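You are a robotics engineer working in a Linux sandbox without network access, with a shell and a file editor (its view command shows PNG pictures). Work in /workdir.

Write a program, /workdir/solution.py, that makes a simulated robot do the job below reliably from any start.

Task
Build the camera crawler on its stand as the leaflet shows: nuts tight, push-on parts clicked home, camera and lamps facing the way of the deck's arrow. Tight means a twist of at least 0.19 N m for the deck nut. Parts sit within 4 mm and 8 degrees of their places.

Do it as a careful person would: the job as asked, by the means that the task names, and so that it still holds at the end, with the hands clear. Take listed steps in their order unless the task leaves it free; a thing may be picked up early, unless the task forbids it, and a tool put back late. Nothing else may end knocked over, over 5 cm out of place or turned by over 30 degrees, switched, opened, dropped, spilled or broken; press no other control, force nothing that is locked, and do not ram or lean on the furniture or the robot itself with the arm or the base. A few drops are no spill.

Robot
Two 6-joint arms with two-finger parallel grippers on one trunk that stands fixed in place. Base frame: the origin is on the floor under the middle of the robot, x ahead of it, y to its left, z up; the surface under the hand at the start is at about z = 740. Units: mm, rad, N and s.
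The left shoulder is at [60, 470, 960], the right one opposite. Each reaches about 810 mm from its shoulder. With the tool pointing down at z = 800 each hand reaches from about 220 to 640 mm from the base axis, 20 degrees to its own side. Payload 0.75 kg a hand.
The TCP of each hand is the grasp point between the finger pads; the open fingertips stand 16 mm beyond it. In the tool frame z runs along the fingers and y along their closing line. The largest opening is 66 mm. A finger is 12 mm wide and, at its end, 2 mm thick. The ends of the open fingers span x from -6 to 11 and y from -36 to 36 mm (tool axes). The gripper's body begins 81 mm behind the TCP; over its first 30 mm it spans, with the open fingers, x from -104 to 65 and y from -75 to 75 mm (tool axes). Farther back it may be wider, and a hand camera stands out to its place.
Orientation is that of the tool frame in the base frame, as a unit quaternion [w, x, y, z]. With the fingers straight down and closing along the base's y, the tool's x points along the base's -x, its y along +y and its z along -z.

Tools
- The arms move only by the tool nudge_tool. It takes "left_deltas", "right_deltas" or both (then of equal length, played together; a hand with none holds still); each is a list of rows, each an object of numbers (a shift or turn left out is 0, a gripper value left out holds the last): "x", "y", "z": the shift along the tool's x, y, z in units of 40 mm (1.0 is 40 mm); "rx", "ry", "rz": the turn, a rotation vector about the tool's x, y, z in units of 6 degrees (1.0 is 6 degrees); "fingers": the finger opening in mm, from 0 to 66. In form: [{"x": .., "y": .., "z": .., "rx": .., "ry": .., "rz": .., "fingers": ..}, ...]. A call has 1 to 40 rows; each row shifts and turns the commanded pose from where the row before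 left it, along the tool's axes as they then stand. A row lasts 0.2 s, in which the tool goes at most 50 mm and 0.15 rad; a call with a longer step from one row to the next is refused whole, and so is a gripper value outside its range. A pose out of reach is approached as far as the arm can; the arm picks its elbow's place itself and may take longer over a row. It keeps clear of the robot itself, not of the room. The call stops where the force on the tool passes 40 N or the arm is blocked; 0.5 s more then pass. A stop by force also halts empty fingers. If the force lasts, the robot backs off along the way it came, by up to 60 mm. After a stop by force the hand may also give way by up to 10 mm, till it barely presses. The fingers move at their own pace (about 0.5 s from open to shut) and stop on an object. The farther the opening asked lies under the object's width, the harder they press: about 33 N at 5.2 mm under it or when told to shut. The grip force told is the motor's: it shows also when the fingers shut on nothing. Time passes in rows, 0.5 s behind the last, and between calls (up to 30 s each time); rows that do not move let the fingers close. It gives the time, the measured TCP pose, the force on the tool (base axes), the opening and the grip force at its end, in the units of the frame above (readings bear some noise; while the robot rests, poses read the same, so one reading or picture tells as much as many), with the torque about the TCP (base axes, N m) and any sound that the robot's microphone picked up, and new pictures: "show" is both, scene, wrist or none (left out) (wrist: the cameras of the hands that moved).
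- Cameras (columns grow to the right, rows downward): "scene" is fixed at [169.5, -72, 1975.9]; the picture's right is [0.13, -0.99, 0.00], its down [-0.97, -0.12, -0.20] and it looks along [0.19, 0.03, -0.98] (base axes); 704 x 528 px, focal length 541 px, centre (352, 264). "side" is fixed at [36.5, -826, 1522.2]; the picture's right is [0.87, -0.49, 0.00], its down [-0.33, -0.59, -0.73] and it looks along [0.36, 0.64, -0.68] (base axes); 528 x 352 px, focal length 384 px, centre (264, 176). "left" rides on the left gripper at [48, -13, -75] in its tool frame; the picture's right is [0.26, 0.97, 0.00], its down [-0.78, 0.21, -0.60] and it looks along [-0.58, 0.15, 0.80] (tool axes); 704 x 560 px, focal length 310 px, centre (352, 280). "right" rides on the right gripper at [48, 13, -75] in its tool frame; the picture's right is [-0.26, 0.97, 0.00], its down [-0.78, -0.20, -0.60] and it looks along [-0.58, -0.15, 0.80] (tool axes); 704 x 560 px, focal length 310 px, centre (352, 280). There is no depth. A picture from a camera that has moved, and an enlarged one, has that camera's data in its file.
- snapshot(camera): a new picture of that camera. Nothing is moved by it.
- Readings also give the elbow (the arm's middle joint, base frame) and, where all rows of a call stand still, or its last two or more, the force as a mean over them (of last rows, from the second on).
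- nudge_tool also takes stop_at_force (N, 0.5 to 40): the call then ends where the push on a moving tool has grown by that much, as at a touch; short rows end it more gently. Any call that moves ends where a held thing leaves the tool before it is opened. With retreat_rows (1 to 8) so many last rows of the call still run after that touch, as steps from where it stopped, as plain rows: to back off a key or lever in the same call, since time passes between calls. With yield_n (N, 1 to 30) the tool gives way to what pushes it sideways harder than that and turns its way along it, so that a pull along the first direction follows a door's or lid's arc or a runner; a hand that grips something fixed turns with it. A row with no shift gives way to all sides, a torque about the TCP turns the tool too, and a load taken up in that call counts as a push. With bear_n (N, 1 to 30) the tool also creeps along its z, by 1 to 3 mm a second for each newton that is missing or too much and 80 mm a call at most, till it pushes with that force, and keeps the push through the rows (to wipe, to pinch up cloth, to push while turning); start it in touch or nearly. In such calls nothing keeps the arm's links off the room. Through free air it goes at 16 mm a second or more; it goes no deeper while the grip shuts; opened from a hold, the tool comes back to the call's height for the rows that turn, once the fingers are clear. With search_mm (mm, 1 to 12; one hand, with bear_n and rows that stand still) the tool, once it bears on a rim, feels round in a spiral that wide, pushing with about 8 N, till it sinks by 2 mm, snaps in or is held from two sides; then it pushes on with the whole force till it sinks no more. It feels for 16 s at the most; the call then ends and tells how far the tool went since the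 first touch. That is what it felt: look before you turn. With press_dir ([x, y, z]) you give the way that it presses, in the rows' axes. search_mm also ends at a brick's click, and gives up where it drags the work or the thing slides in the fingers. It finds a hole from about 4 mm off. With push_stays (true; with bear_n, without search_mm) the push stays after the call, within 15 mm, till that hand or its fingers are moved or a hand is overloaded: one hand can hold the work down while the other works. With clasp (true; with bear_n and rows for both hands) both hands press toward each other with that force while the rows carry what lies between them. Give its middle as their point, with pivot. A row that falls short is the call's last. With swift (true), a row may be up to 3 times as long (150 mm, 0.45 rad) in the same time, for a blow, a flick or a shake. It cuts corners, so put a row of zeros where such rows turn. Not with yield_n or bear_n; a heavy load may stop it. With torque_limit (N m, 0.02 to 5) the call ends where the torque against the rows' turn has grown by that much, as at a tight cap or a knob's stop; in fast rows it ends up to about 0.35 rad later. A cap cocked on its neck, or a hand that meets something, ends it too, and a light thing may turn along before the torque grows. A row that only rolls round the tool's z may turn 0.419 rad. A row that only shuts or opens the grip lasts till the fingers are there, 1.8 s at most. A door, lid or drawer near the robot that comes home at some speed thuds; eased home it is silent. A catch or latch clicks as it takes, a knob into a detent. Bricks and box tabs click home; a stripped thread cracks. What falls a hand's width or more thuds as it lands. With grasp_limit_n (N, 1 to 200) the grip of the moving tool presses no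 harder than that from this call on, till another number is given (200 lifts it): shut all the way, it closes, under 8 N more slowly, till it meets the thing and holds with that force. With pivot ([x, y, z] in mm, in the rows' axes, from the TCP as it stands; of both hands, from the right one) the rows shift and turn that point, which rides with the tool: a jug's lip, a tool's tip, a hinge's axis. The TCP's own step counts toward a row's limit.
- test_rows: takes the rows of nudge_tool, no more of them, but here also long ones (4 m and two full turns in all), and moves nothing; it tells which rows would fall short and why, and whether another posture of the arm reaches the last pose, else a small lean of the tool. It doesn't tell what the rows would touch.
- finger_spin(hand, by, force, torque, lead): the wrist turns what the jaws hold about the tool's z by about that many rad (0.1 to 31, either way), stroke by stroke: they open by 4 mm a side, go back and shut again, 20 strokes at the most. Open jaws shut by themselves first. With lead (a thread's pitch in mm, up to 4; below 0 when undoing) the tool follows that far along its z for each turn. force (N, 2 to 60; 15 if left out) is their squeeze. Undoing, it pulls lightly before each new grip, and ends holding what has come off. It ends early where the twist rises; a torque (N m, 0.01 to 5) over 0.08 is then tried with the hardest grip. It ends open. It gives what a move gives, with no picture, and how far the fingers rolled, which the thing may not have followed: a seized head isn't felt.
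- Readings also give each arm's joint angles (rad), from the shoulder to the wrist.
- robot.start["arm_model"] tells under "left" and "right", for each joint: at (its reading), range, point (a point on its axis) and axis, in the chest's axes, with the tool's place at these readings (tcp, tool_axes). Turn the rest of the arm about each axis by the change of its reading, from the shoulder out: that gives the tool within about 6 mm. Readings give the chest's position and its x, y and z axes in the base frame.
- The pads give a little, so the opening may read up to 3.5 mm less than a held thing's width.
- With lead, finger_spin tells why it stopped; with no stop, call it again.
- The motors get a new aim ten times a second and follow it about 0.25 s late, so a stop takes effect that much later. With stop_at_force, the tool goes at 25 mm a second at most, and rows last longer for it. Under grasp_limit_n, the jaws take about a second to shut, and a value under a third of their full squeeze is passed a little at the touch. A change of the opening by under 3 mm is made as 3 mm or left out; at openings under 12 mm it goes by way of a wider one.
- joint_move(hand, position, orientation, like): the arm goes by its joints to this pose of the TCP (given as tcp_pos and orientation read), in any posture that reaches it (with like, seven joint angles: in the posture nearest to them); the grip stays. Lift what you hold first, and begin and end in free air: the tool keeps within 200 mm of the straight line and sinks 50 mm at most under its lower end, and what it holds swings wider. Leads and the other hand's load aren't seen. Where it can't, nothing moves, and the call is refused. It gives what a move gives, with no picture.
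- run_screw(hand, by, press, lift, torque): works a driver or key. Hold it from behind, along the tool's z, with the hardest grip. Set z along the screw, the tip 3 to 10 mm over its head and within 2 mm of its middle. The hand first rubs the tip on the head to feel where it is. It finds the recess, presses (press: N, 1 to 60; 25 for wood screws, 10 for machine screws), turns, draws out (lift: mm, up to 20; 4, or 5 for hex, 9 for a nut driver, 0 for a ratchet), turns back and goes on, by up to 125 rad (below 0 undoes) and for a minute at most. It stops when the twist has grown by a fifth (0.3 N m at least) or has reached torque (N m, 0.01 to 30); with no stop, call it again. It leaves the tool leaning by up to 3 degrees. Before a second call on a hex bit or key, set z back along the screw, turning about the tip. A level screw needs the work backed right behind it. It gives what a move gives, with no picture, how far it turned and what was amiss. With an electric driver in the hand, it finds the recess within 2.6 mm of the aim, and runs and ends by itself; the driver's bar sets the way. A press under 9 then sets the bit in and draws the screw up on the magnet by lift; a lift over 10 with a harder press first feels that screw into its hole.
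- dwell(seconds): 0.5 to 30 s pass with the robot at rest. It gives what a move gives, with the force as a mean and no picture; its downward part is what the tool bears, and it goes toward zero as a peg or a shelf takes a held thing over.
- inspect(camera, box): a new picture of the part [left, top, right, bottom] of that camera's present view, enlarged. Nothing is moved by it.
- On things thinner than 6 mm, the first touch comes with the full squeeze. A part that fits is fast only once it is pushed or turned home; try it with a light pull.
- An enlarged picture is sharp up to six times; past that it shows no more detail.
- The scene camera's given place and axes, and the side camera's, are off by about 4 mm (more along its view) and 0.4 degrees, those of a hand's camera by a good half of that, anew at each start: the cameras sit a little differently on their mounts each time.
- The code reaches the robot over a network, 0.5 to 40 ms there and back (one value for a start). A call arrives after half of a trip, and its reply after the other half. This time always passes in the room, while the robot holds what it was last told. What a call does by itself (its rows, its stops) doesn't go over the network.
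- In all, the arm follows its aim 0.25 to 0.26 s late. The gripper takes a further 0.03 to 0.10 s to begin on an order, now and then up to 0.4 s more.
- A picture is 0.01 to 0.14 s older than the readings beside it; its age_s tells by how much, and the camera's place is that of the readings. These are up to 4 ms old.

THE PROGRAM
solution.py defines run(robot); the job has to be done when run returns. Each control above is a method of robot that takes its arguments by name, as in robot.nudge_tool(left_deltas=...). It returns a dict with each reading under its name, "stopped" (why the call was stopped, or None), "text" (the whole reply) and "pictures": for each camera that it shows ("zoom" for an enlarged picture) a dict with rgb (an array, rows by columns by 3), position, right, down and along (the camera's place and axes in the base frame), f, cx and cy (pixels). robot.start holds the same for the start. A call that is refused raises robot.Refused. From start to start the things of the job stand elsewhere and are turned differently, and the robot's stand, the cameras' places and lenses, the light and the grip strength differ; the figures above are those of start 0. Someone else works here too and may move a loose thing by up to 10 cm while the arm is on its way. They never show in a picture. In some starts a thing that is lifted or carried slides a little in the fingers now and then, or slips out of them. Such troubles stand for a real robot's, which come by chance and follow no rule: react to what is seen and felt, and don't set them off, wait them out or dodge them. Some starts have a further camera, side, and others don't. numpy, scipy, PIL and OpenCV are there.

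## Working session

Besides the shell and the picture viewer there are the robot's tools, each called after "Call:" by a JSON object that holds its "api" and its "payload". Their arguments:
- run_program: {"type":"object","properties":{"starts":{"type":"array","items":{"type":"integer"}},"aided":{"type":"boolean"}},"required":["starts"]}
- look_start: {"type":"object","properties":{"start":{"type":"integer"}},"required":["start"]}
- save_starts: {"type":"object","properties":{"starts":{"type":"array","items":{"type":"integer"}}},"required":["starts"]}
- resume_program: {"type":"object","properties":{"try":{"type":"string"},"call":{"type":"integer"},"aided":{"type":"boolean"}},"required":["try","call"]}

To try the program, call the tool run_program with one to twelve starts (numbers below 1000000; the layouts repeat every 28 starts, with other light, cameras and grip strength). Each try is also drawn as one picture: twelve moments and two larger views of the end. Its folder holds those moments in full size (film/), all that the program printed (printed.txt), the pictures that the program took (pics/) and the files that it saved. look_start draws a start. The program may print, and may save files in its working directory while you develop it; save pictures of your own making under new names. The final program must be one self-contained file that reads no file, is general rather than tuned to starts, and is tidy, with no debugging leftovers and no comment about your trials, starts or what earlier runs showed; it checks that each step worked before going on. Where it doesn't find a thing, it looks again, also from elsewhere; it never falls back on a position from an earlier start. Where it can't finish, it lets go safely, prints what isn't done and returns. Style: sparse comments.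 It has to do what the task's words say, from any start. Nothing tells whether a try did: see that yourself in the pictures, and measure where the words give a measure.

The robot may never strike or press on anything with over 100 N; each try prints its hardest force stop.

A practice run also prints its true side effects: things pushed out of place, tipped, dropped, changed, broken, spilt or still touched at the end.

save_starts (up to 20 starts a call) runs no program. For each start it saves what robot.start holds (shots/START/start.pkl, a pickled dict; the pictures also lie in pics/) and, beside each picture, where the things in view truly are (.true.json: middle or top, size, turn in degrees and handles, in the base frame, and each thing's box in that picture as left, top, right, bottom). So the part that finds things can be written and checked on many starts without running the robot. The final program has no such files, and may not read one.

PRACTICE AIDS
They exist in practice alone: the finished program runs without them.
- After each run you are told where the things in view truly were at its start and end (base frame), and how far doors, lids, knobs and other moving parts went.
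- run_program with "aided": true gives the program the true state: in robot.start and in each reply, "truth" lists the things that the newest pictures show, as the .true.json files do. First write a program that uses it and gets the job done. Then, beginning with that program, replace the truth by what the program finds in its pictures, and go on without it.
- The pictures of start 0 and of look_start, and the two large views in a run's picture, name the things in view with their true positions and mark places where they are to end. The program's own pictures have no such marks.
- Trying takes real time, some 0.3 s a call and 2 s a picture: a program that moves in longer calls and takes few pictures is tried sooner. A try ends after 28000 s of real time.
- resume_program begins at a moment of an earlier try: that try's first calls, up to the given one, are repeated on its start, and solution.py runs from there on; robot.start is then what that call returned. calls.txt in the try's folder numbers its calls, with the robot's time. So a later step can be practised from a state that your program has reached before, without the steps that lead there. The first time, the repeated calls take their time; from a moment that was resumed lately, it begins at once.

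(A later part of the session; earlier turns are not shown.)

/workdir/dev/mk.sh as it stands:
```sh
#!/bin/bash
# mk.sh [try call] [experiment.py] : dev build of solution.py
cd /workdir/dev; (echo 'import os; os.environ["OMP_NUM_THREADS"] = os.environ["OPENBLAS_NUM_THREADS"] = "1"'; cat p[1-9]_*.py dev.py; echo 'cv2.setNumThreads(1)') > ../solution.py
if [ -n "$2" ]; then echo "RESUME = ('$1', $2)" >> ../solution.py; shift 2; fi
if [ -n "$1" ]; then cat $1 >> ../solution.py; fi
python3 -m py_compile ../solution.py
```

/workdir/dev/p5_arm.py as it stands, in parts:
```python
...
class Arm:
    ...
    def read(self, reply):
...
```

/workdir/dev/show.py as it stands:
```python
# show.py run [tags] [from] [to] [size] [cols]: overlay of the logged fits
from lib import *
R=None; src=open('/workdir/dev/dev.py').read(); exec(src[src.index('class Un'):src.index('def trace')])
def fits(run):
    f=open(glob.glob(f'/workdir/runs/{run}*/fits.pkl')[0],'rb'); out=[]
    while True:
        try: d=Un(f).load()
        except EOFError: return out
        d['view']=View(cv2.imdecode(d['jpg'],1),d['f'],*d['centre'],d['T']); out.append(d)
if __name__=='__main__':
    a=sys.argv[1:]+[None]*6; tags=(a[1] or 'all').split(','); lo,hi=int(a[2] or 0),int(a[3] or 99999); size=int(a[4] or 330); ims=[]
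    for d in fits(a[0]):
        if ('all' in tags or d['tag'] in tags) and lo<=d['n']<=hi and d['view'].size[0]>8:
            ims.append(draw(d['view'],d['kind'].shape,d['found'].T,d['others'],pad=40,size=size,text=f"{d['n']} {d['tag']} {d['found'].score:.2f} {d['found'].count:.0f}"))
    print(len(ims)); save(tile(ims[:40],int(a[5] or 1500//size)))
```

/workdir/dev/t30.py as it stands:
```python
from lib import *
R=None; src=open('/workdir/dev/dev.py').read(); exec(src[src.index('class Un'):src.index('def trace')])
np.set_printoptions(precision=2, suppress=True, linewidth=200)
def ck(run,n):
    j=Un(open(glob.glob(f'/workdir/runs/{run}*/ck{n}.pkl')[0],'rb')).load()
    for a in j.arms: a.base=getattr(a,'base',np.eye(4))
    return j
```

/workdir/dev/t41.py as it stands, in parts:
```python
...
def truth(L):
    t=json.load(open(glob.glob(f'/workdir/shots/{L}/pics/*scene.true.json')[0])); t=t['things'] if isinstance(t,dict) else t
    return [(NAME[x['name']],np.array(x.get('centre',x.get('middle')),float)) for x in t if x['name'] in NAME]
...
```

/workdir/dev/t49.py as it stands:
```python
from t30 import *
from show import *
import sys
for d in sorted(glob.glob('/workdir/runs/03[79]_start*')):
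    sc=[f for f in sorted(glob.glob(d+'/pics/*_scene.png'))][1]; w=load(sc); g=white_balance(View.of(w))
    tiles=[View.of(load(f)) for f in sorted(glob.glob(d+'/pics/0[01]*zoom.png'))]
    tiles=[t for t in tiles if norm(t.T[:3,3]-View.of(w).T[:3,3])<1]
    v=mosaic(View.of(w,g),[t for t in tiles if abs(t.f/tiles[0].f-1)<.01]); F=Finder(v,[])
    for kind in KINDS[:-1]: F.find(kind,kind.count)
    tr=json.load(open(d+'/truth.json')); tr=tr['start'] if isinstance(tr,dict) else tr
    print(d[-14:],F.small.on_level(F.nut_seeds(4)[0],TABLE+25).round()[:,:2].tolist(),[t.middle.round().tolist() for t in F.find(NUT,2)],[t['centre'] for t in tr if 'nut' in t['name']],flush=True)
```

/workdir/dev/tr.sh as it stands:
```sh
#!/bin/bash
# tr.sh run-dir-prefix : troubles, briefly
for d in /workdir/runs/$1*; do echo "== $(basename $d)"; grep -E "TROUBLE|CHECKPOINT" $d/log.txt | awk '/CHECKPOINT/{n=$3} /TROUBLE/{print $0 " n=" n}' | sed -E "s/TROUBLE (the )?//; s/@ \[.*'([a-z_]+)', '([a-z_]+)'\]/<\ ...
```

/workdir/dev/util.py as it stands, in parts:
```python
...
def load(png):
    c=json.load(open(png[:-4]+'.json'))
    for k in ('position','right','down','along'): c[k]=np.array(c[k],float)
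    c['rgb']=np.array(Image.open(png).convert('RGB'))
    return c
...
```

```bash
cd /workdir/dev; sed -n 421,829p p8_job.py
```

```text
        if norm(rotvec(arm.hold @ arm.load.kind.grips[arm.pick.grip])) > 1.2:
            raise Trouble(f"the {arm.load.kind.name} is held the wrong way round")

    def let_go(self, arm):
        thing, tool = arm.load, arm.pose
        thing.T = tool @ arm.hold
        opening = access(Terrain(self.things(thing)), thing.kind, arm.pick.grip, thing.T, tool, True)[1]
        arm.grip(opening)
        arm.load = None
        self.withdraw(arm)

    def withdraw(self, arm):
        tool = arm.pose
        for height in (6, 30):
            arm.line(frame(height * way_up(tool)) @ tool)
        arm.line(raised(arm, arm.pose, 20))
        arm.anchor()

    def lay(self, arm, T):
        thing = arm.load
        self.travel(arm, raised(arm, T @ inv(arm.hold), 30))
        if not arm.holding:
            raise Trouble(f"the {thing.kind.name} slipped out")
        self.look_in_hand(arm, 3)

        def goal(height):
            return shift(z=height) @ T @ inv(arm.hold)

        try:
            self.lower(arm, goal(0), EZ, (18, 8))
        except Trouble:
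            cv2.circle(self.ground, (T[:2, 3] - AREA_LO).astype(int)[::-1].tolist(), 45, 0, -1)
            raise
        arm.reach(goal(8), 1.5, 2)
        arm.line(goal(-0.5), free=False)
        self.let_go(arm)
        thing.T = T

    def drag(self):
        """Tow the stand to its station by one of its tabs."""
        stand, tab = self.stand, self.tow[0]
        before = stand.T
        leg = best_tow(self.arms, Terrain(self.things(stand)), self.stand_way(), tab)
        if leg is None:
            raise Trouble("the stand can't be got at")
        arm, grip, path = leg
        self.travel(arm, self.over(arm, path[0], 60), WIDEST)
        if not self.look(arm, stand):
            raise Trouble("the stand is not where it was")
        hold, width = inv(before) @ path[0], STAND.widths[grip]
        self.pinch(arm, stand.T @ hold, width + 22, width)
        with suppress(Trouble):
            self.haul(arm, hold, apply(path[-1], PAD)[:2])
        arm.bias = arm.sag
        arm.line(arm.pose, free=False)
        arm.grip(width + 22)
        arm.line(frame(25 * way_up(arm.pose)) @ arm.pose)
        self.travel(arm, self.over(arm, stand.T @ hold, 60), WIDEST)
        if not self.look(arm, stand):
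            raise Trouble("the stand was lost from view")
        if norm(apply(stand.T, tab)[:2] - self.tow[1]) < 15:
            self.tow = None
            self.plan_for(STAND.twin_near(stand.T, self.station.T))
            astray = self.tows < 2 and self.snags()
        else:
            astray = norm(apply(stand.T, tab) - apply(path[-1], PAD)) > 20
        if astray:
            self.station = self.tow = None
            self.tows += 1

    def haul(self, arm, hold, goal):
        """Draw the pinched tab to the goal, stride by stride, leaning as far ahead as the soft joints need."""
        stand, tab, width, gone = self.stand, self.tow[0], arm.width, []
        ahead = unit(np.r_[goal - apply(arm.pose, PAD)[:2], 0])
        arm.bias = arm.sag + arm.give(11 * ahead, PAD)
        while (goal - apply(arm.pose, PAD)[:2]) @ ahead[:2] > 4:
            before = arm.pose
            arm.bias = arm.sag + np.clip(arm.bias - arm.sag, -MOST_GIVE, MOST_GIVE)
            arm.line(towing_way(stand.T, tab, goal)[1] @ hold)
            gone.append((arm.pose - before)[:3, 3] @ ahead)
            trace("drag", gap(stand.T @ hold, arm.pose), arm.force, arm.width, gone[-1], ((arm.bias - arm.sag) * 1e3).round())  #D
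            if arm.width < width - 4 or len(gone) > 5 and sum(gone[-4:]) < 5:
                raise Trouble("the stand does not follow")
            stand.T = towed(stand.T, tab, apply(arm.pose, PAD)[None, :2])[0]
            view, pin = arm.picture().shrunk(2), apply(stand.T, tab)
            found = max((fit([view], STAND.shape, stand.T, spread((6, 6, 0.5), (0.3, 0.3, 8)), self.around(view, stand),
                             start=frame(pin) @ turn(EZ, a) @ frame(-pin) @ stand.T) for a in (0, -4, 4, -8, 8)), key=lambda f: f.score)
            trace("fit", "tow", view, stand, found)  #D
            if found.score > 0.25:
                stand.T = levelled(found.T)

    def set_up(self):
        view = self.survey()
        if self.missing(STAND) or self.missing(RACK) + self.missing(BOARD) > 1:
            raise Trouble("the stand and the kit can't be found")
        self.calibrate(view)
        self.calibrated = True

    def put_aside(self, part, seats, away_from=None):
        """Lay the part ready for one of the seats; tells whether there was a way."""
        for _ in range(7):
            if self.way_aside(part, seats, away_from) is None:
                break
            route = self.take(part, lambda: self.way_aside(part, seats, away_from))
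            self.lay(route.pick.arm, route.put.part)
            trace("checkpoint", self)  #D
            if route.relays <= 1:
                return True
        return False

    def unblock(self, part):
        return any([self.put_aside(t, self.empty_seats(t.kind), part) for t in self.blockers(part)])

    def lay_out(self):
        """Lay the misplaced parts ready; one that can't be got at may come free when the others are moved."""
        waiting = [(part, seat) for part, seat in self.misplaced() if not self.put_aside(part, [seat])]
        for part, seat in waiting:
            if not self.tow or self.in_the_way(part, 0):
                self.unblock(part)
            self.put_aside(part, [seat])

    def place_stand(self):
        if self.station is None:
            self.look_about(KINDS[3:])
            self.choose_station()
            self.laid_out = False
        elif not self.laid_out:
            self.lay_out()
            self.laid_out = True
        else:
            self.drag()
            self.laid_out = bool(self.tow)

    def insert(self, arm, seat, twin):
        """Put the held part on its seat, as far as it goes in the fingers, and let go."""
        def goal(height, aside=(0, 0)):
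            return seat.T @ shift(*aside, height) @ twin @ inv(arm.hold)

        def place():
            return (inv(seat.T) @ arm.pose @ arm.hold)[:3, 3] - twin[:3, 3]

        def sink(aside):
            """Go down till the part stops; tells whether it has gone in."""
            while (level := place()[2]) > floor + 2:
                arm.line(goal(max(min(level - step, seat.depth - step + 1), floor - 1), aside), free=False)
                tell("down")  #D
                if level - place()[2] < step / 3:
                    break
            return place()[2] < max(floor + 2, seat.depth - 4.5)

        def peck(aside):
            arm.line(goal(place()[2] + 3, aside), free=False)
            return sink(aside)

        def tell(what):  #D
            trace("say", what, seat.kind.name, mmdeg(gap(seat.T @ twin, arm.pose @ arm.hold)), "F", arm.force, "w", arm.width, f"t {R.clock:.0f}")  #D

        floor, step = (10, 3) if seat.kind is BUMPER else (0, 4.5)
        arm.snapped, self.target = False, seat
        for aside in ((0, 0), (0, 0), (2, 0), (-2, 0), (0, 2), (0, -2)):
            for pose in self.peeks(arm, seat.base, self.over(arm, goal(seat.depth + 10), 25, round(arm.width))):
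                self.travel(arm, pose)
                self.check_hold(arm, 4)
                if self.look_at_crawler(arm, seat.base, 6):
                    break
            else:
                raise Trouble("the crawler is not where it was")
            self.travel(arm, raised(arm, goal(seat.depth + 10), 25))
            arm.reach(goal(seat.depth + 8), 1.0, 2)
            self.check_hold(arm, 2)
            self.look_at_crawler(arm, seat.base, 2)
            trace("relative", arm.load, seat)  #D
            arm.reach(goal(seat.depth + 3.5, aside), 0.5, 4, (arm.hold @ inv(twin))[:3, 3])
            trace("hover", self, seat, twin)  #D
            tell("hover")  #D
            if not sink(aside):
                if seat.kind in (BUMPER, BAR):
                    any(peck(aside + off) for off in PECKS)
                else:
                    arm.feel(12, 4)
                    tell("felt")  #D
            self.look_in_hand(arm, 3, (0, -7, 7, -15, 15))
            tell("seen")  #D
            inside = place()[2] < max(floor + 2.5, seat.depth - 5) and norm(place()[:2]) < 4.5 and (seat.kind is not NUT or place()[2] > 2.2)
            if inside and seat.push_on and not arm.snapped:
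                arm.press(25, arm.hold[:3, 3], apply(goal(-5), arm.hold[:3, 3])[2])
                inside = place()[2] < 4
            if inside or arm.snapped:
                break
            self.back_out(arm, seat.depth + 12 - place()[2])
        else:
            raise Trouble(f"the {seat.kind.name} does not go on")
        part = arm.load
        self.let_go(arm)
        self.loose.remove(part)
        seat.filled, seat.fast, self.target = True, arm.snapped, None

    def back_out(self, arm, height):
        arm.line(shift(z=height) @ arm.pose)
        arm.line(raised(arm, arm.pose, 20))

    def handiest(self, tools, opening):
        """The arm and the one of these tool poses that suit each other best."""
        terrain, options = Terrain(self.things()), []
        for arm in self.arms:
            costs = strain(arm, tools, 12) + (arm.miss(parked(arm.side)) < 40)
            options += [(cost + crowding(terrain, tool, opening), arm, tool) for cost, tool in zip(costs, tools) if np.isfinite(cost)]
        cost, arm, tool = min(options, key=lambda o: o[0], default=(np.inf, None, None))
        if not np.isfinite(cost):
            raise Trouble("neither hand can get there")
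        return arm, tool

    def pat(self, seat, off):
        """Press the part down with the fingertips; off is its pose over the seat. Tells whether they got down to its top's place."""
        opening, poses = PRESSES[seat.kind]
        top = apply(poses[0], TIP)
        lift = max(apply(seat.T @ off, seat.shape.skin)[:, 2].max() - apply(seat.T, seat.shape.skin)[:, 2].max(), 0) + 8
        arm, tool = self.handiest(shift(z=lift) @ (seat.T @ seat.kind.twins[:24 if seat.kind in (NUT, ANTENNA) else 1, None] @ poses).reshape(-1, 4, 4), opening)
        self.travel(arm, raised(arm, tool, 25), opening)
        arm.reach(tool, 1.0, 3, TIP)
        arm.snapped = False
        arm.press(25 if seat.push_on else 5, TIP, apply(seat.T, top)[2] - (5 if seat.push_on else 1.5))
        over = apply(inv(seat.T) @ arm.pose, TIP)[2] - top[2]
        trace("say", "pat", over)  #D
        self.withdraw(arm)
        seat.fast = seat.fast or arm.snapped
        return abs(over) < 2.5

    def tighten(self, seat):
        """Screw the nut down stroke by stroke, till its twist has grown enough."""
        tools = shift(z=6) @ seat.T @ np.array(spins(90)) @ shift(z=18 + PAD[2]) @ turn(EY, 180)
        arm, tool = self.handiest(tools, 34)
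        centre, drags = tool[:3, 3].copy(), []
        self.travel(arm, raised(arm, tool, 45), 34)
        try:
            for stroke in range(12):
                start = arm.solve(frame(centre - min(0.86 * stroke, 6) * EZ, tool[:3, :3]))
                start[5] = -2.75
                arm.follow([np.r_[arm.q[:5], start[5]]])
                if not stroke:
                    arm.reach(raised(arm, arm.forward(start), 22), 1.0, 2, PAD * EZ)
                arm.reach(arm.forward(start), 0.7, 3, PAD * EZ)
                arm.grip(0)
                if not 20 < arm.width < 27:
                    raise Trouble("the nut is not between the fingers")
                places, near = [arm.pose[:3, 3]], False
                while arm.q[5] < 2.65:
                    twist = arm.roll(0.05 if near else min(1.38, 2.75 - arm.q[5]), torque_limit=0.4 if near else 0.12)
                    rise = twist - np.median(drags or [min(twist, 0.15)])
                    trace("say", "roll", arm.q[5], twist, rise, arm.width, gap(arm.forward(start), arm.pose)[:3], arm.reply["stopped"] is not None)  #D
                    if rise > TIGHT:
                        seat.fast = True
                        return
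                    near = rise > 0.08 or bool(arm.reply["stopped"])
                    if not near:
                        drags.append(twist)
                        places.append(arm.pose[:3, 3])
                if len(places) == 5:
                    centre[:2] = np.mean(places, 0)[:2]
                arm.follow([arm.q], free=False)
                arm.grip(34)
        finally:
            arm.follow([arm.q], free=False)
            arm.grip(34)
            self.withdraw(arm)

    def finish(self, seat):
        """See that the part on this seat is home and fast; else it is loose again."""
        off, sights, down = None, [], 0
        for attempt in range(4):
            if not seat.fast:
                off = self.look_at_seat(seat, sights)
            trace("truth", seat)  #D
            home = off is not None and -5 < off[2, 3] < (6 if down else 2.5) and angle(off[:3, 2], EZ) < 4.5 and norm(off[:2, 3]) < 3.5
            if seat.fast or home and seat.kind is not NUT and down >= 3 * seat.push_on:
                seat.done = True
                return
            if off is None or attempt == 3:
                break
            if seat.kind is NUT and off[2, 3] < 9:
                self.tighten(seat)
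            else:
                down += self.pat(seat, off)
            trace("checkpoint", self)  #D
        seat.filled = False
        if off is None:
            self.ghosts.append(seat.middle + 100 * EZ)
        else:
            self.loose.append(Thing(seat.kind, seat.T @ off))
        raise Trouble(f"the {seat.kind.name} is not home")

    def fit_next(self, kind):
        self.look_about([kind])
        pairs = self.pairs(kind, self.things())
        if not pairs:
            raise Missing(f"a {kind.name} can't be found")
        part, seat, route = min(pairs, key=lambda pair: not self.in_the_way(pair[0], 0))
        if cost_of(route) > RELAY and self.unblock(part):
            return
        route = self.take(part, lambda: self.routes([part], [seat], self.things())[0][0])
        if route.relays:
            self.lay(route.pick.arm, route.put.part)
        else:
            self.insert(route.pick.arm, seat, inv(seat.entry) @ route.put.part)

    def advance(self):
        """Do the next thing that is due."""
        if not self.calibrated:
            return self.set_up()
        if self.station is None or self.tow or not self.laid_out:
            return self.place_stand()
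        seat = next(s for s in self.seats if not s.done)
        waiting = [s for s in self.seats if s.filled and not s.done]
        strays = [t for t in self.parts if t.kind is not seat.kind and self.in_the_way(t, 0)]
        if waiting:
            self.finish(waiting[0])
        elif not strays or not self.put_aside(strays[0], self.empty_seats(strays[0].kind)):
            self.fit_next(seat.kind)

    def place_for(self, arm):
        """Where the held thing can be laid down as it is held; best where it came from."""
        thing, terrain = arm.load, Terrain(self.things(arm.load))
        places = free_places(self.arms, thing.kind, Terrain(self.things(thing) + self.seats), self.ground)
        usable = lookup(self.ground, arm.pick.part[:3, 3]) and not self.in_the_way(Thing(thing.kind, arm.pick.part), 0)
        back = lookalikes(thing.kind, arm.pick.part) if usable else []
        parts = np.concatenate([np.reshape(back, (-1, 4, 4)), (np.reshape(places, (-1, 1, 4, 4)) @ thing.kind.twins).reshape(-1, 4, 4)])
        tools = parts @ inv(arm.hold)
        costs = strain(arm, tools, 30) + 3 * (np.arange(len(parts)) >= len(back))
        for i in np.argsort(costs)[:np.isfinite(costs).sum()]:
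            if crowding(terrain, tools[i], arm.width + 8) < 4:
                return parts[i]
        T = arm.pick.tool @ arm.hold
        return shift(z=-terrain.room(apply(T, thing.shape.skin))) @ T

    def empty_hands(self):
        """Put down what is held and get the hands clear."""
        for arm in self.arms:
            if arm.load and not arm.holding:
                self.loose.remove(arm.load)
                arm.load.T, thing, arm.load = arm.pose @ arm.hold, arm.load, None
                if self.target and norm((thing.middle - self.target.middle)[:2]) < 20:
                    self.target.filled = True
            if arm.load:
                arm.line(raised(arm, arm.pose, 30))
                self.look_in_hand(arm, 6)
                self.lay(arm, self.place_for(arm))
            elif arm.miss(parked(arm.side)) > 40:
                arm.grip(min(arm.width + 8, WIDEST))
                self.withdraw(arm)
        self.target = None

    def doubt(self):
        """Have the parts that merely lie on their seats, and aren't covered, looked at again."""
        covered = any(s.filled and s.kind is DECK for s in self.seats)
        for seat in self.seats:
            if seat.kind in (BUMPER, BAR) or seat.kind in (WHEEL, BATTERY) and not covered:
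                seat.done = False

    def build(self):
        failures, most, troubled, checked = 0, 0, False, False
        for _ in range(160):
            done = sum(s.done for s in self.seats)
            if done > most:
                failures, most = 0, done
            if self.seats and done == len(self.seats):
                if checked:
                    return
                checked = True
                self.doubt()
            try:
                if troubled:
                    self.empty_hands()
                    self.survey()
                troubled, self.last_hold = False, None
                self.advance()
                trace("checkpoint", self)  #D
            except (Trouble, ValueError, self.robot.Refused) as trouble:
                trace("trouble", trouble)  #D
                failures, troubled = failures + (3 if isinstance(trouble, Missing) else 1), True
                if failures > PATIENCE:
                    raise
                if self.last_hold:
                    self.shunned[self.last_hold[0]][self.last_hold[1]] += 3
                if failures % 4 == 3:
                    self.doubt()
        raise Trouble("it takes too many steps")

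    def stand_down(self):
        """Put down what is held, or else let go of it where it is, and park the arms."""
        with suppress(Trouble, ValueError, self.robot.Refused):
            self.empty_hands()
        for arm in self.arms:
            with suppress(Trouble, ValueError, self.robot.Refused):
                if arm.load:
                    arm.line(shift(z=-Terrain(self.things(arm.load)).room(apply(arm.pose @ arm.hold, arm.load.shape.skin))) @ arm.pose)
                    self.let_go(arm)
                self.park(arm)


def run(robot):
    job = Job(robot)
    try:
        job.build()
    except (Trouble, ValueError, robot.Refused) as trouble:
        print(f"Stopped: {trouble}.")
    finally:
        job.stand_down()
        undone = [seat.kind.name for seat in job.seats if not seat.done] if job.seats else ["everything"]
        print(f"Not done: {', '.join(undone)}." if undone else "The crawler is built.")
```

```bash
cd /workdir/dev; ./mk.sh; python3 - <<'E'
s=open('t49.py').read()
s=s.replace("    tr=json.load(open(d+'/truth.json')); tr=tr['start'] if isinstance(tr,dict) else tr\n","").replace(",[t['centre'] for t in tr if 'nut' in t['name']]","")
open('t49.py','w').write(s)
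E
export OMP_NUM_THREADS=1 OPENBLAS_NUM_THREADS=1; time timeout 550 python3 t49.py; ls /workdir/runs/037_start1011
```

```text
/037_start1008 [[318.0, -156.0], [693.0, -297.0]] [[317.0, -158.0, 753.0], [693.0, -296.0, 753.0]]
/037_start1009 [[349.0, -123.0], [537.0, -88.0], [209.0, 314.0], [193.0, -310.0]] [[349.0, -123.0, 753.0], [537.0, -88.0, 753.0]]
/037_start1010 [[445.0, -407.0], [431.0, -304.0]] [[445.0, -407.0, 753.0], [433.0, -301.0, 762.0]]
/037_start1011 [[416.0, -99.0], [267.0, -221.0]] [[414.0, -95.0, 762.0], [267.0, -221.0, 753.0]]
/037_start1012 [[377.0, -283.0], [402.0, -13.0]] [[377.0, -284.0, 762.0], [401.0, -12.0, 753.0]]
/037_start1013 [[414.0, -10.0], [406.0, 50.0], [512.0, -151.0]] [[414.0, -9.0, 753.0], [406.0, 51.0, 753.0]]
/037_start1014 [[317.0, -288.0], [334.0, -367.0]] [[317.0, -288.0, 753.0], [338.0, -364.0, 762.0]]
/039_start1008 [[318.0, -156.0], [693.0, -297.0]] [[317.0, -158.0, 753.0], [693.0, -296.0, 753.0]]
/039_start1010 [[445.0, -407.0], [431.0, -304.0]] [[445.0, -407.0, 753.0], [433.0, -301.0, 762.0]]
/039_start1013 [[414.0, -10.0], [406.0, 50.0], [512.0, -151.0]] [[414.0, -9.0, 753.0], [406.0, 51.0, 753.0]]
/039_start1014 [[317.0, -288.0], [334.0, -367.0]] [[317.0, -288.0, 753.0], [338.0, -364.0, 762.0]]
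calls.txt
ck1017.pkl
ck1022.pkl
ck1043.pkl
ck1115.pkl
ck1120.pkl
ck115.pkl
ck1160.pkl
ck1181.pkl
ck153.pkl
ck178.pkl
ck212.pkl
ck237.pkl
ck254.pkl
ck263.pkl
ck267.pkl
ck315.pkl
ck324.pkl
ck328.pkl
ck352.pkl
ck369.pkl
ck378.pkl
ck382.pkl
ck407.pkl
ck416.pkl
ck420.pkl
ck449.pkl
ck45.pkl
ck471.pkl
ck480.pkl
ck484.pkl
ck506.pkl
ck514.pkl
ck518.pkl
ck544.pkl
ck552.pkl
ck556.pkl
ck578.pkl
ck602.pkl
ck618.pkl
ck622.pkl
ck71.pkl
ck712.pkl
ck716.pkl
ck720.pkl
ck724.pkl
ck728.pkl
ck732.pkl
ck737.pkl
ck814.pkl
ck823.pkl
ck827.pkl
ck854.pkl
ck861.pkl
ck94.pkl
ck954.pkl
ck955.pkl
film
film.png
fits.pkl
log.txt
pics
printed.txt
solution.py
real	2m44.624s
user	2m49.074s
sys	0m2.036s
```

Call:
{"api": "run_program", "payload": {"starts": [1015,1016,1017,1018,1019,1020,1021], "aided": true}}

```text
start 1015: the program ran to its end; ended at 2823 s after 1594 calls; force stops 0; side effects: none; picture: runs/040_start1015/film.png
truly, at the start (base frame, mm): work stand middle [541.0, 51.0, 768.0], turned 168.0 degrees; crawler chassis middle [456.0, 420.0, 779.0], turned -173.0 degrees; drive wheel unit middle [348.0, -111.0, 769.0], turned 34.0 degrees; drive wheel unit middle [529.0, -289.0, 787.0], turned -90.0 degrees; drive wheel unit middle [619.0, -201.0, 787.0], turned -90.0 degrees; drive wheel unit middle [619.0, -289.0, 787.0], turned -90.0 degrees; battery pack middle [422.0, 242.0, 762.0], turned -84.0 degrees; crawler bumper middle [586.0, -94.0, 750.0], turned 23.0 degrees; crawler bumper middle [335.0, -377.0, 759.0], turned 155.0 degrees; crawler deck middle [558.0, 256.0, 769.0], turned 6.0 degrees; roll bar middle [517.0, -363.0, 799.0], turned 0.0 degrees; roll bar middle [517.0, -409.0, 799.0], turned 0.0 degrees; radio receiver middle [308.0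, 305.0, 757.0], turned 103.0 degrees; mast camera middle [636.0, -463.0, 761.0], turned -144.0 degrees; deck nut middle [511.0, -478.0, 752.0], turned -32.0 degrees; deck nut middle [304.0, -81.0, 752.0], turned -16.0 degrees
truly, at the end (base frame, mm): work stand middle [412.0, -77.0, 768.0], turned 179.0 degrees; crawler chassis middle [413.0, -78.0, 816.0], turned -1.0 degrees; drive wheel unit middle [335.0, -36.0, 810.0], turned 180.0 degrees; drive wheel unit middle [491.0, -38.0, 810.0], turned 179.0 degrees; drive wheel unit middle [335.0, -118.0, 810.0], turned -1.0 degrees; drive wheel unit middle [490.0, -119.0, 810.0], turned -1.0 degrees; battery pack middle [412.0, -78.0, 813.0], turned 179.0 degrees; crawler bumper middle [526.0, -79.0, 806.0], turned -1.0 degrees; crawler bumper middle [300.0, -77.0, 806.0], turned 179.0 degrees; crawler deck middle [412.0, -78.0, 841.0], turned -1.0 degrees; roll bar middle [413.0, -38.0, 883.0], turned 179.0 degrees; roll bar middle [411.0, -118.0, 883.0], turned -1.0 degrees; radio receiver middle [329.0, -76.0, 846.0], turned -1.0 degrees; mast camera middle [416.0, -78.0, 875.0], turned -1.0 degrees; deck nut middle [363.0, -77.0, 846.0], turned -77.0 degrees; deck nut middle [463.0, -78.0, 846.0], turned 6.0 degrees
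rss 470 done 19 calls 1594 real 1853 cpu 298 filled 19

start 1016: the program ran to its end; ended at 2726 s after 1538 calls; force stops 0; side effects: none; picture: runs/040_start1016/film.png
truly, at the start (base frame, mm): work stand middle [521.0, 131.0, 768.0], turned -94.0 degrees; crawler chassis middle [443.0, 580.0, 777.0], turned 170.0 degrees; drive wheel unit middle [492.0, -35.0, 772.0], turned 171.0 degrees; drive wheel unit middle [529.0, -189.0, 787.0], turned -90.0 degrees; drive wheel unit middle [652.0, -384.0, 769.0], turned 174.0 degrees; drive wheel unit middle [619.0, -189.0, 787.0], turned -90.0 degrees; battery pack middle [420.0, 362.0, 762.0], turned -90.0 degrees; crawler bumper middle [338.0, -234.0, 759.0], turned 31.0 degrees; crawler bumper middle [352.0, -406.0, 750.0], turned 3.0 degrees; crawler deck middle [599.0, 339.0, 767.0], turned -82.0 degrees; roll bar middle [517.0, -263.0, 799.0], turned 0.0 degrees; roll bar middle [517.0, -309.0, 799.0], turned 0.0 degrees; radio receiver middle [302.0, 440.0, 752.0], turned -178.0 degrees; mast camera middle [540.0, -395.0, 760.0], turned -170.0 degrees; deck nut middle [471.0, -357.0, 752.0], turned 84.0 degrees; deck nut middle [412.0, 114.0, 752.0], turned -55.0 degrees
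truly, at the end (base frame, mm): work stand middle [392.0, 110.0, 768.0], turned -114.0 degrees; crawler chassis middle [392.0, 109.0, 816.0], turned 65.0 degrees; drive wheel unit middle [397.0, 22.0, 810.0], turned 65.0 degrees; drive wheel unit middle [323.0, 56.0, 810.0], turned -115.0 degrees; drive wheel unit middle [462.0, 163.0, 810.0], turned 65.0 degrees; drive wheel unit middle [387.0, 197.0, 810.0], turned -115.0 degrees; battery pack middle [392.0, 109.0, 813.0], turned -115.0 degrees; crawler bumper middle [439.0, 212.0, 806.0], turned -115.0 degrees; crawler bumper middle [345.0, 7.0, 806.0], turned -115.0 degrees; crawler deck middle [392.0, 109.0, 841.0], turned 65.0 degrees; roll bar middle [355.0, 126.0, 883.0], turned 65.0 degrees; roll bar middle [428.0, 92.0, 883.0], turned -115.0 degrees; radio receiver middle [357.0, 34.0, 846.0], turned -116.0 degrees; mast camera middle [394.0, 113.0, 875.0], turned 65.0 degrees; deck nut middle [371.0, 64.0, 846.0], turned 52.0 degrees; deck nut middle [413.0, 155.0, 846.0], turned -88.0 degrees
rss 478 done 19 calls 1538 real 1719 cpu 236 filled 19

start 1017: the program ran to its end; ended at 1270 s after 730 calls; force stops 0; side effects: none; picture: runs/040_start1017/film.png
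truly, at the start (base frame, mm): work stand middle [520.0, 120.0, 768.0], turned -90.0 degrees; crawler chassis middle [530.0, 610.0, 777.0], turned -169.0 degrees; drive wheel unit middle [529.0, -101.0, 787.0], turned -90.0 degrees; drive wheel unit middle [529.0, -189.0, 787.0], turned -90.0 degrees; drive wheel unit middle [620.0, 38.0, 768.0], turned 180.0 degrees; drive wheel unit middle [619.0, -189.0, 787.0], turned -90.0 degrees; battery pack middle [416.0, 323.0, 762.0], turned -105.0 degrees; crawler bumper middle [573.0, -433.0, 750.0], turned -7.0 degrees; crawler bumper middle [383.0, -311.0, 759.0], turned -90.0 degrees; crawler deck middle [558.0, 384.0, 769.0], turned 2.0 degrees; roll bar middle [517.0, -263.0, 799.0], turned 0.0 degrees; roll bar middle [517.0, -309.0, 799.0], turned 0.0 degrees; radio receiver middle [331.0, 367.0, 761.0], turned 150.0 degrees; mast camera middle [665.0, -371.0, 760.0], turned -10.0 degrees; deck nut middle [412.0, 110.0, 752.0], turned 118.0 degrees; deck nut middle [334.0, -84.0, 761.0], turned -35.0 degrees
truly, at the end (base frame, mm): work stand middle [432.0, 74.0, 768.0], turned -148.0 degrees; crawler chassis middle [432.0, 74.0, 816.0], turned -148.0 degrees; drive wheel unit middle [529.0, -101.0, 787.0], turned -90.0 degrees; drive wheel unit middle [387.0, -2.0, 810.0], turned 32.0 degrees; drive wheel unit middle [520.0, 80.0, 810.0], turned 31.0 degrees; drive wheel unit middle [345.0, 68.0, 810.0], turned -149.0 degrees; battery pack middle [416.0, 323.0, 762.0], turned -105.0 degrees; crawler bumper middle [392.0, 468.0, 759.0], turned 90.0 degrees; crawler bumper middle [383.0, -311.0, 759.0], turned -90.0 degrees; crawler deck middle [558.0, 384.0, 769.0], turned 2.0 degrees; roll bar middle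 [517.0, -263.0, 799.0], turned 0.0 degrees; roll bar middle [517.0, -309.0, 799.0], turned 0.0 degrees; radio receiver middle [331.0, 367.0, 761.0], turned 150.0 degrees; mast camera middle [546.0, 503.0, 779.0], turned -63.0 degrees; deck nut middle [331.0, 215.0, 752.0], turned 112.0 degrees; deck nut middle [334.0, -84.0, 761.0], turned -35.0 degrees
e "solution.py", line 2337, in take
    route, pick, opening = self.approach(thing, plan)
                           ~~~~~~~~~~~~~^^^^^^^^^^^^^
  File "solution.py", line 2312, in approach
    raise Trouble(f"the {thing.kind.name} can't be got at")
<run_path>.Trouble: the wheel unit can't be got at

rss 482 done 4 calls 730 real 912 cpu 220 filled 4

start 1018: the program ran to its end; ended at 1356 s after 784 calls; force stops 0; side effects: none; picture: runs/040_start1018/film.png
truly, at the start (base frame, mm): work stand middle [564.0, 139.0, 768.0], turned 114.0 degrees; crawler chassis middle [475.0, 547.0, 779.0], turned 93.0 degrees; drive wheel unit middle [500.0, -34.0, 772.0], turned -175.0 degrees; drive wheel unit middle [533.0, -189.0, 787.0], turned -90.0 degrees; drive wheel unit middle [623.0, -101.0, 787.0], turned -90.0 degrees; drive wheel unit middle [387.0, -263.0, 777.0], turned -112.0 degrees; battery pack middle [424.0, 353.0, 762.0], turned -85.0 degrees; crawler bumper middle [663.0, -308.0, 759.0], turned -64.0 degrees; crawler bumper middle [398.0, -366.0, 755.0], turned -139.0 degrees; crawler deck middle [560.0, 365.0, 769.0], turned 5.0 degrees; roll bar middle [521.0, -263.0, 799.0], turned 0.0 degrees; roll bar middle [521.0, -309.0, 799.0], turned 0.0 degrees; radio receiver middle [328.0, 293.0, 759.0], turned 88.0 degrees; mast camera middle [615.0, -365.0, 760.0], turned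 29.0 degrees; deck nut middle [394.0, 221.0, 752.0], turned 56.0 degrees; deck nut middle [397.0, 51.0, 752.0], turned -78.0 degrees
truly, at the end (base frame, mm): work stand middle [388.0, 61.0, 768.0], turned 75.0 degrees; crawler chassis middle [388.0, 62.0, 816.0], turned -105.0 degrees; drive wheel unit middle [328.0, -3.0, 810.0], turned -105.0 degrees; drive wheel unit middle [407.0, -24.0, 810.0], turned 75.0 degrees; drive wheel unit middle [602.0, -129.0, 785.0], turned -88.0 degrees; drive wheel unit middle [369.0, 148.0, 810.0], turned -105.0 degrees; battery pack middle [424.0, 353.0, 762.0], turned -85.0 degrees; crawler bumper middle [663.0, -308.0, 759.0], turned -64.0 degrees; crawler bumper middle [383.0, -382.0, 751.0], turned 68.0 degrees; crawler deck middle [560.0, 365.0, 769.0], turned 5.0 degrees; roll bar middle [521.0, -263.0, 799.0], turned 0.0 degrees; roll bar middle [521.0, -309.0, 799.0], turned 0.0 degrees; radio receiver middle [328.0, 293.0, 759.0], turned 88.0 degrees; mast camera middle [670.0, 229.0, 760.0], turned -85.0 degrees; deck nut middle [394.0, 221.0, 752.0], turned 56.0 degrees; deck nut middle [457.0, 249.0, 752.0], turned -52.0 degrees
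e "solution.py", line 2337, in take
    route, pick, opening = self.approach(thing, plan)
                           ~~~~~~~~~~~~~^^^^^^^^^^^^^
  File "solution.py", line 2312, in approach
    raise Trouble(f"the {thing.kind.name} can't be got at")
<run_path>.Trouble: the wheel unit can't be got at

rss 534 done 4 calls 784 real 1025 cpu 278 filled 4

start 1019: the program ran to its end; ended at 2251 s after 1278 calls; force stops 0; side effects: none; picture: runs/040_start1019/film.png
truly, at the start (base frame, mm): work stand middle [560.0, 325.0, 768.0], turned -21.0 degrees; crawler chassis middle [491.0, 774.0, 778.0], turned -56.0 degrees; drive wheel unit middle [529.0, 99.0, 787.0], turned -90.0 degrees; drive wheel unit middle [529.0, 11.0, 787.0], turned -90.0 degrees; drive wheel unit middle [619.0, 99.0, 787.0], turned -90.0 degrees; drive wheel unit middle [619.0, 11.0, 787.0], turned -90.0 degrees; battery pack middle [410.0, 499.0, 762.0], turned -113.0 degrees; crawler bumper middle [380.0, -214.0, 750.0], turned -72.0 degrees; crawler bumper middle [362.0, -120.0, 759.0], turned -63.0 degrees; crawler deck middle [557.0, 548.0, 769.0], turned 0.0 degrees; roll bar middle [517.0, -63.0, 799.0], turned 0.0 degrees; roll bar middle [517.0, -109.0, 799.0], turned 0.0 degrees; radio receiver middle [353.0, 306.0, 752.0], turned -39.0 degrees; mast camera middle [432.0, 185.0, 760.0], turned -113.0 degrees; deck nut middle [611.0, 200.0, 752.0], turned -17.0 degrees; deck nut middle [332.0, 80.0, 761.0], turned -26.0 degrees
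truly, at the end (base frame, mm): work stand middle [432.0, 351.0, 768.0], turned 17.0 degrees; crawler chassis middle [433.0, 351.0, 816.0], turned -162.0 degrees; drive wheel unit middle [346.0, 367.0, 810.0], turned -162.0 degrees; drive wheel unit middle [494.0, 414.0, 810.0], turned -162.0 degrees; drive wheel unit middle [371.0, 288.0, 810.0], turned 18.0 degrees; drive wheel unit middle [520.0, 336.0, 810.0], turned 18.0 degrees; battery pack middle [433.0, 351.0, 813.0], turned -162.0 degrees; crawler bumper middle [325.0, 317.0, 806.0], turned 18.0 degrees; crawler bumper middle [540.0, 386.0, 806.0], turned -161.0 degrees; crawler deck middle [432.0, 352.0, 841.0], turned 18.0 degrees; roll bar middle [444.0, 313.0, 883.0], turned -163.0 degrees; roll bar middle [420.0, 390.0, 883.0], turned -162.0 degrees; radio receiver middle [353.0, 326.0, 846.0], turned 18.0 degrees; mast camera middle [436.0, 353.0, 875.0], turned 18.0 degrees; deck nut middle [480.0, 367.0, 846.0], turned -18.0 degrees; deck nut middle [385.0, 336.0, 846.0], turned -15.0 degrees
rss 460 done 19 calls 1278 real 1429 cpu 206 filled 19

start 1020: the program ran to its end; ended at 1906 s after 1044 calls; force stops 0; side effects: none; picture: runs/040_start1020/film.png
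truly, at the start (base frame, mm): work stand middle [515.0, 44.0, 768.0], turned 174.0 degrees; crawler chassis middle [512.0, 469.0, 779.0], turned -111.0 degrees; drive wheel unit middle [479.0, -151.0, 787.0], turned -90.0 degrees; drive wheel unit middle [479.0, -239.0, 787.0], turned -90.0 degrees; drive wheel unit middle [569.0, -151.0, 787.0], turned -90.0 degrees; drive wheel unit middle [569.0, -239.0, 787.0], turned -90.0 degrees; battery pack middle [356.0, 345.0, 762.0], turned -98.0 degrees; crawler bumper middle [325.0, 57.0, 750.0], turned 95.0 degrees; crawler bumper middle [660.0, -437.0, 750.0], turned 85.0 degrees; crawler deck middle [500.0, 257.0, 769.0], turned -13.0 degrees; roll bar middle [467.0, -313.0, 799.0], turned 0.0 degrees; roll bar middle [467.0, -359.0, 799.0], turned 0.0 degrees; radio receiver middle [352.0, 168.0, 752.0], turned -91.0 degrees; mast camera middle [360.0, -429.0, 759.0], turned -162.0 degrees; deck nut middle [313.0, 5.0, 752.0], turned 124.0 degrees; deck nut middle [388.0, -311.0, 761.0], turned 70.0 degrees
truly, at the end (base frame, mm): work stand middle [371.0, 32.0, 768.0], turned -143.0 degrees; crawler chassis middle [371.0, 32.0, 816.0], turned 36.0 degrees; drive wheel unit middle [284.0, 19.0, 810.0], turned -143.0 degrees; drive wheel unit middle [332.0, -47.0, 810.0], turned 36.0 degrees; drive wheel unit middle [410.0, 111.0, 810.0], turned -144.0 degrees; drive wheel unit middle [458.0, 45.0, 810.0], turned 36.0 degrees; battery pack middle [372.0, 32.0, 813.0], turned -144.0 degrees; crawler bumper middle [462.0, 98.0, 806.0], turned 36.0 degrees; crawler bumper middle [280.0, -34.0, 806.0], turned -144.0 degrees; crawler deck middle [371.0, 31.0, 841.0], turned -144.0 degrees; roll bar middle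 [467.0, -313.0, 799.0], turned 0.0 degrees; roll bar middle [467.0, -359.0, 799.0], turned 0.0 degrees; radio receiver middle [352.0, 168.0, 752.0], turned -91.0 degrees; mast camera middle [360.0, -429.0, 758.0], turned -162.0 degrees; deck nut middle [411.0, 27.0, 846.0], turned -157.0 degrees; deck nut middle [412.0, 61.0, 846.0], turned 126.0 degrees
ution.py", line 2337, in take
    route, pick, opening = self.approach(thing, plan)
                           ~~~~~~~~~~~~~^^^^^^^^^^^^^
  File "solution.py", line 2301, in approach
    raise Trouble(f"the {thing.kind.name} is not where it was")
<run_path>.Trouble: the deck nut is not where it was

rss 685 done 10 calls 1044 real 1445 cpu 316 filled 10

start 1021: the program ran to its end; ended at 2623 s after 1544 calls; force stops 0; side effects: none; picture: runs/040_start1021/film.png
truly, at the start (base frame, mm): work stand middle [489.0, 58.0, 768.0], turned -135.0 degrees; crawler chassis middle [429.0, 461.0, 779.0], turned 1.0 degrees; drive wheel unit middle [322.0, -38.0, 768.0], turned -117.0 degrees; drive wheel unit middle [479.0, -239.0, 787.0], turned -90.0 degrees; drive wheel unit middle [569.0, -151.0, 787.0], turned -90.0 degrees; drive wheel unit middle [569.0, -239.0, 787.0], turned -90.0 degrees; battery pack middle [357.0, 321.0, 762.0], turned -89.0 degrees; crawler bumper middle [507.0, -448.0, 750.0], turned -18.0 degrees; crawler bumper middle [286.0, -379.0, 759.0], turned -7.0 degrees; crawler deck middle [494.0, 324.0, 769.0], turned 1.0 degrees; roll bar middle [467.0, -313.0, 799.0], turned 0.0 degrees; roll bar middle [467.0, -359.0, 799.0], turned 0.0 degrees; radio receiver middle [610.0, 197.0, 752.0], turned 28.0 degrees; mast camera middle [653.0, -348.0, 760.0], turned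 33.0 degrees; deck nut middle [352.0, -416.0, 752.0], turned 175.0 degrees; deck nut middle [619.0, -78.0, 752.0], turned -24.0 degrees
truly, at the end (base frame, mm): work stand middle [348.0, -15.0, 768.0], turned -168.0 degrees; crawler chassis middle [348.0, -16.0, 816.0], turned 12.0 degrees; drive wheel unit middle [433.0, -40.0, 810.0], turned 12.0 degrees; drive wheel unit middle [263.0, 8.0, 810.0], turned -168.0 degrees; drive wheel unit middle [280.0, -71.0, 810.0], turned 12.0 degrees; drive wheel unit middle [417.0, 40.0, 810.0], turned -168.0 degrees; battery pack middle [348.0, -16.0, 813.0], turned 12.0 degrees; crawler bumper middle [238.0, -39.0, 806.0], turned 12.0 degrees; crawler bumper middle [459.0, 7.0, 806.0], turned -169.0 degrees; crawler deck middle [348.0, -16.0, 841.0], turned 12.0 degrees; roll bar middle [356.0, -55.0, 883.0], turned 12.0 degrees; roll bar middle [340.0, 23.0, 883.0], turned -168.0 degrees; radio receiver middle [267.0, -33.0, 846.0], turned -169.0 degrees; mast camera middle [352.0, -15.0, 875.0], turned 12.0 degrees; deck nut middle [299.0, -26.0, 846.0], turned -139.0 degrees; deck nut middle [397.0, -6.0, 846.0], turned -53.0 degrees
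rss 462 done 19 calls 1544 real 1745 cpu 258 filled 19
```

```bash
cd /workdir/dev; ./tr.sh 040
```

```text
== 040_start1015
[400] crawler is not where it was <fit_next.insert>  n=0;[440] crawler is not where it was <fit_next.insert>  n=0;[481] crawler is not where it was <fit_next.insert>  n=0;[585] right arm was stopped: the held thing left the tool <follow.send>  n=2;[648] wheel unit is held the wrong way round <take.check_hold>  n=3;
== 040_start1016
[147] wheel unit is held the wrong way round <take.check_hold>  n=0;[666] crawler is not where it was <fit_next.insert>  n=7;
== 040_start1017
[549] wheel unit can't be got at <take.approach>  n=4;[568] wheel unit can't be got at <take.approach>  n=4;[587] wheel unit can't be got at <take.approach>  n=4;[618] wheel unit can't be got at <take.approach>  n=4;[637] wheel unit can't be got at <take.approach>  n=4;[656] wheel unit can't be got at <take.approach>  n=4;[675] wheel unit can't be got at <take.approach>  n=4;[706] wheel unit can't be got at <take.approach>  n=4;[725] wheel unit can't be got at <take.approach>  n=4;
== 040_start1018
[181] right arm was stopped: the held thing left the tool <follow.send>  n=0;[230] hand met something <pinch.lower>  n=0;[321] hand met something <pinch.lower>  n=0;[350] mast camera slipped out <put_aside.lay>  n=0;[512] right arm was stopped: the held thing left the tool <follow.send>  n=3;[593] wheel unit can't be got at <take.approach>  n=4;[614] wheel unit can't be got at <take.approach>  n=4;[635] wheel unit can't be got at <take.approach>  n=4;[668] wheel unit can't be got at <take.approach>  n=4;[689] wheel unit can't be got at <take.approach>  n=4;[704] wheel unit is not where it was <take.approach>  n=4;[725] wheel unit can't be got at <take.approach>  n=4;[758] wheel unit can't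 be got at <take.approach>  n=4;[779] wheel unit can't be got at <take.approach>  n=4;
== 040_start1019
[273] hand met something <pinch.lower>  n=3;[843] crawler is not where it was <fit_next.insert>  n=12;[864] mast camera is not where it was <take.approach>  n=12;
== 040_start1020
[649] deck nut is not home <advance.finish>  n=10;[690] right arm was stopped: out of reach <grip.send>  n=9;[892] deck nut is not where it was <take.approach>  n=10;[906] deck nut is not where it was <take.approach>  n=10;[920] deck nut is not where it was <take.approach>  n=10;[942] deck nut is not where it was <take.approach>  n=10;[961] deck nut is not where it was <take.approach>  n=10;[980] deck nut is not where it was <take.approach>  n=10;[996] deck nut is not where it was <take.approach>  n=10;[1022] deck nut is not where it was <take.approach>  n=10;[1039] deck nut is not where it was <take.approach>  n=10;
== 040_start1021
[191] grip missed <drag.pinch>  n=0;[412] wheel unit is not home <advance.finish>  n=2;[1252] hand met something <lay.lower>  n=14;
```

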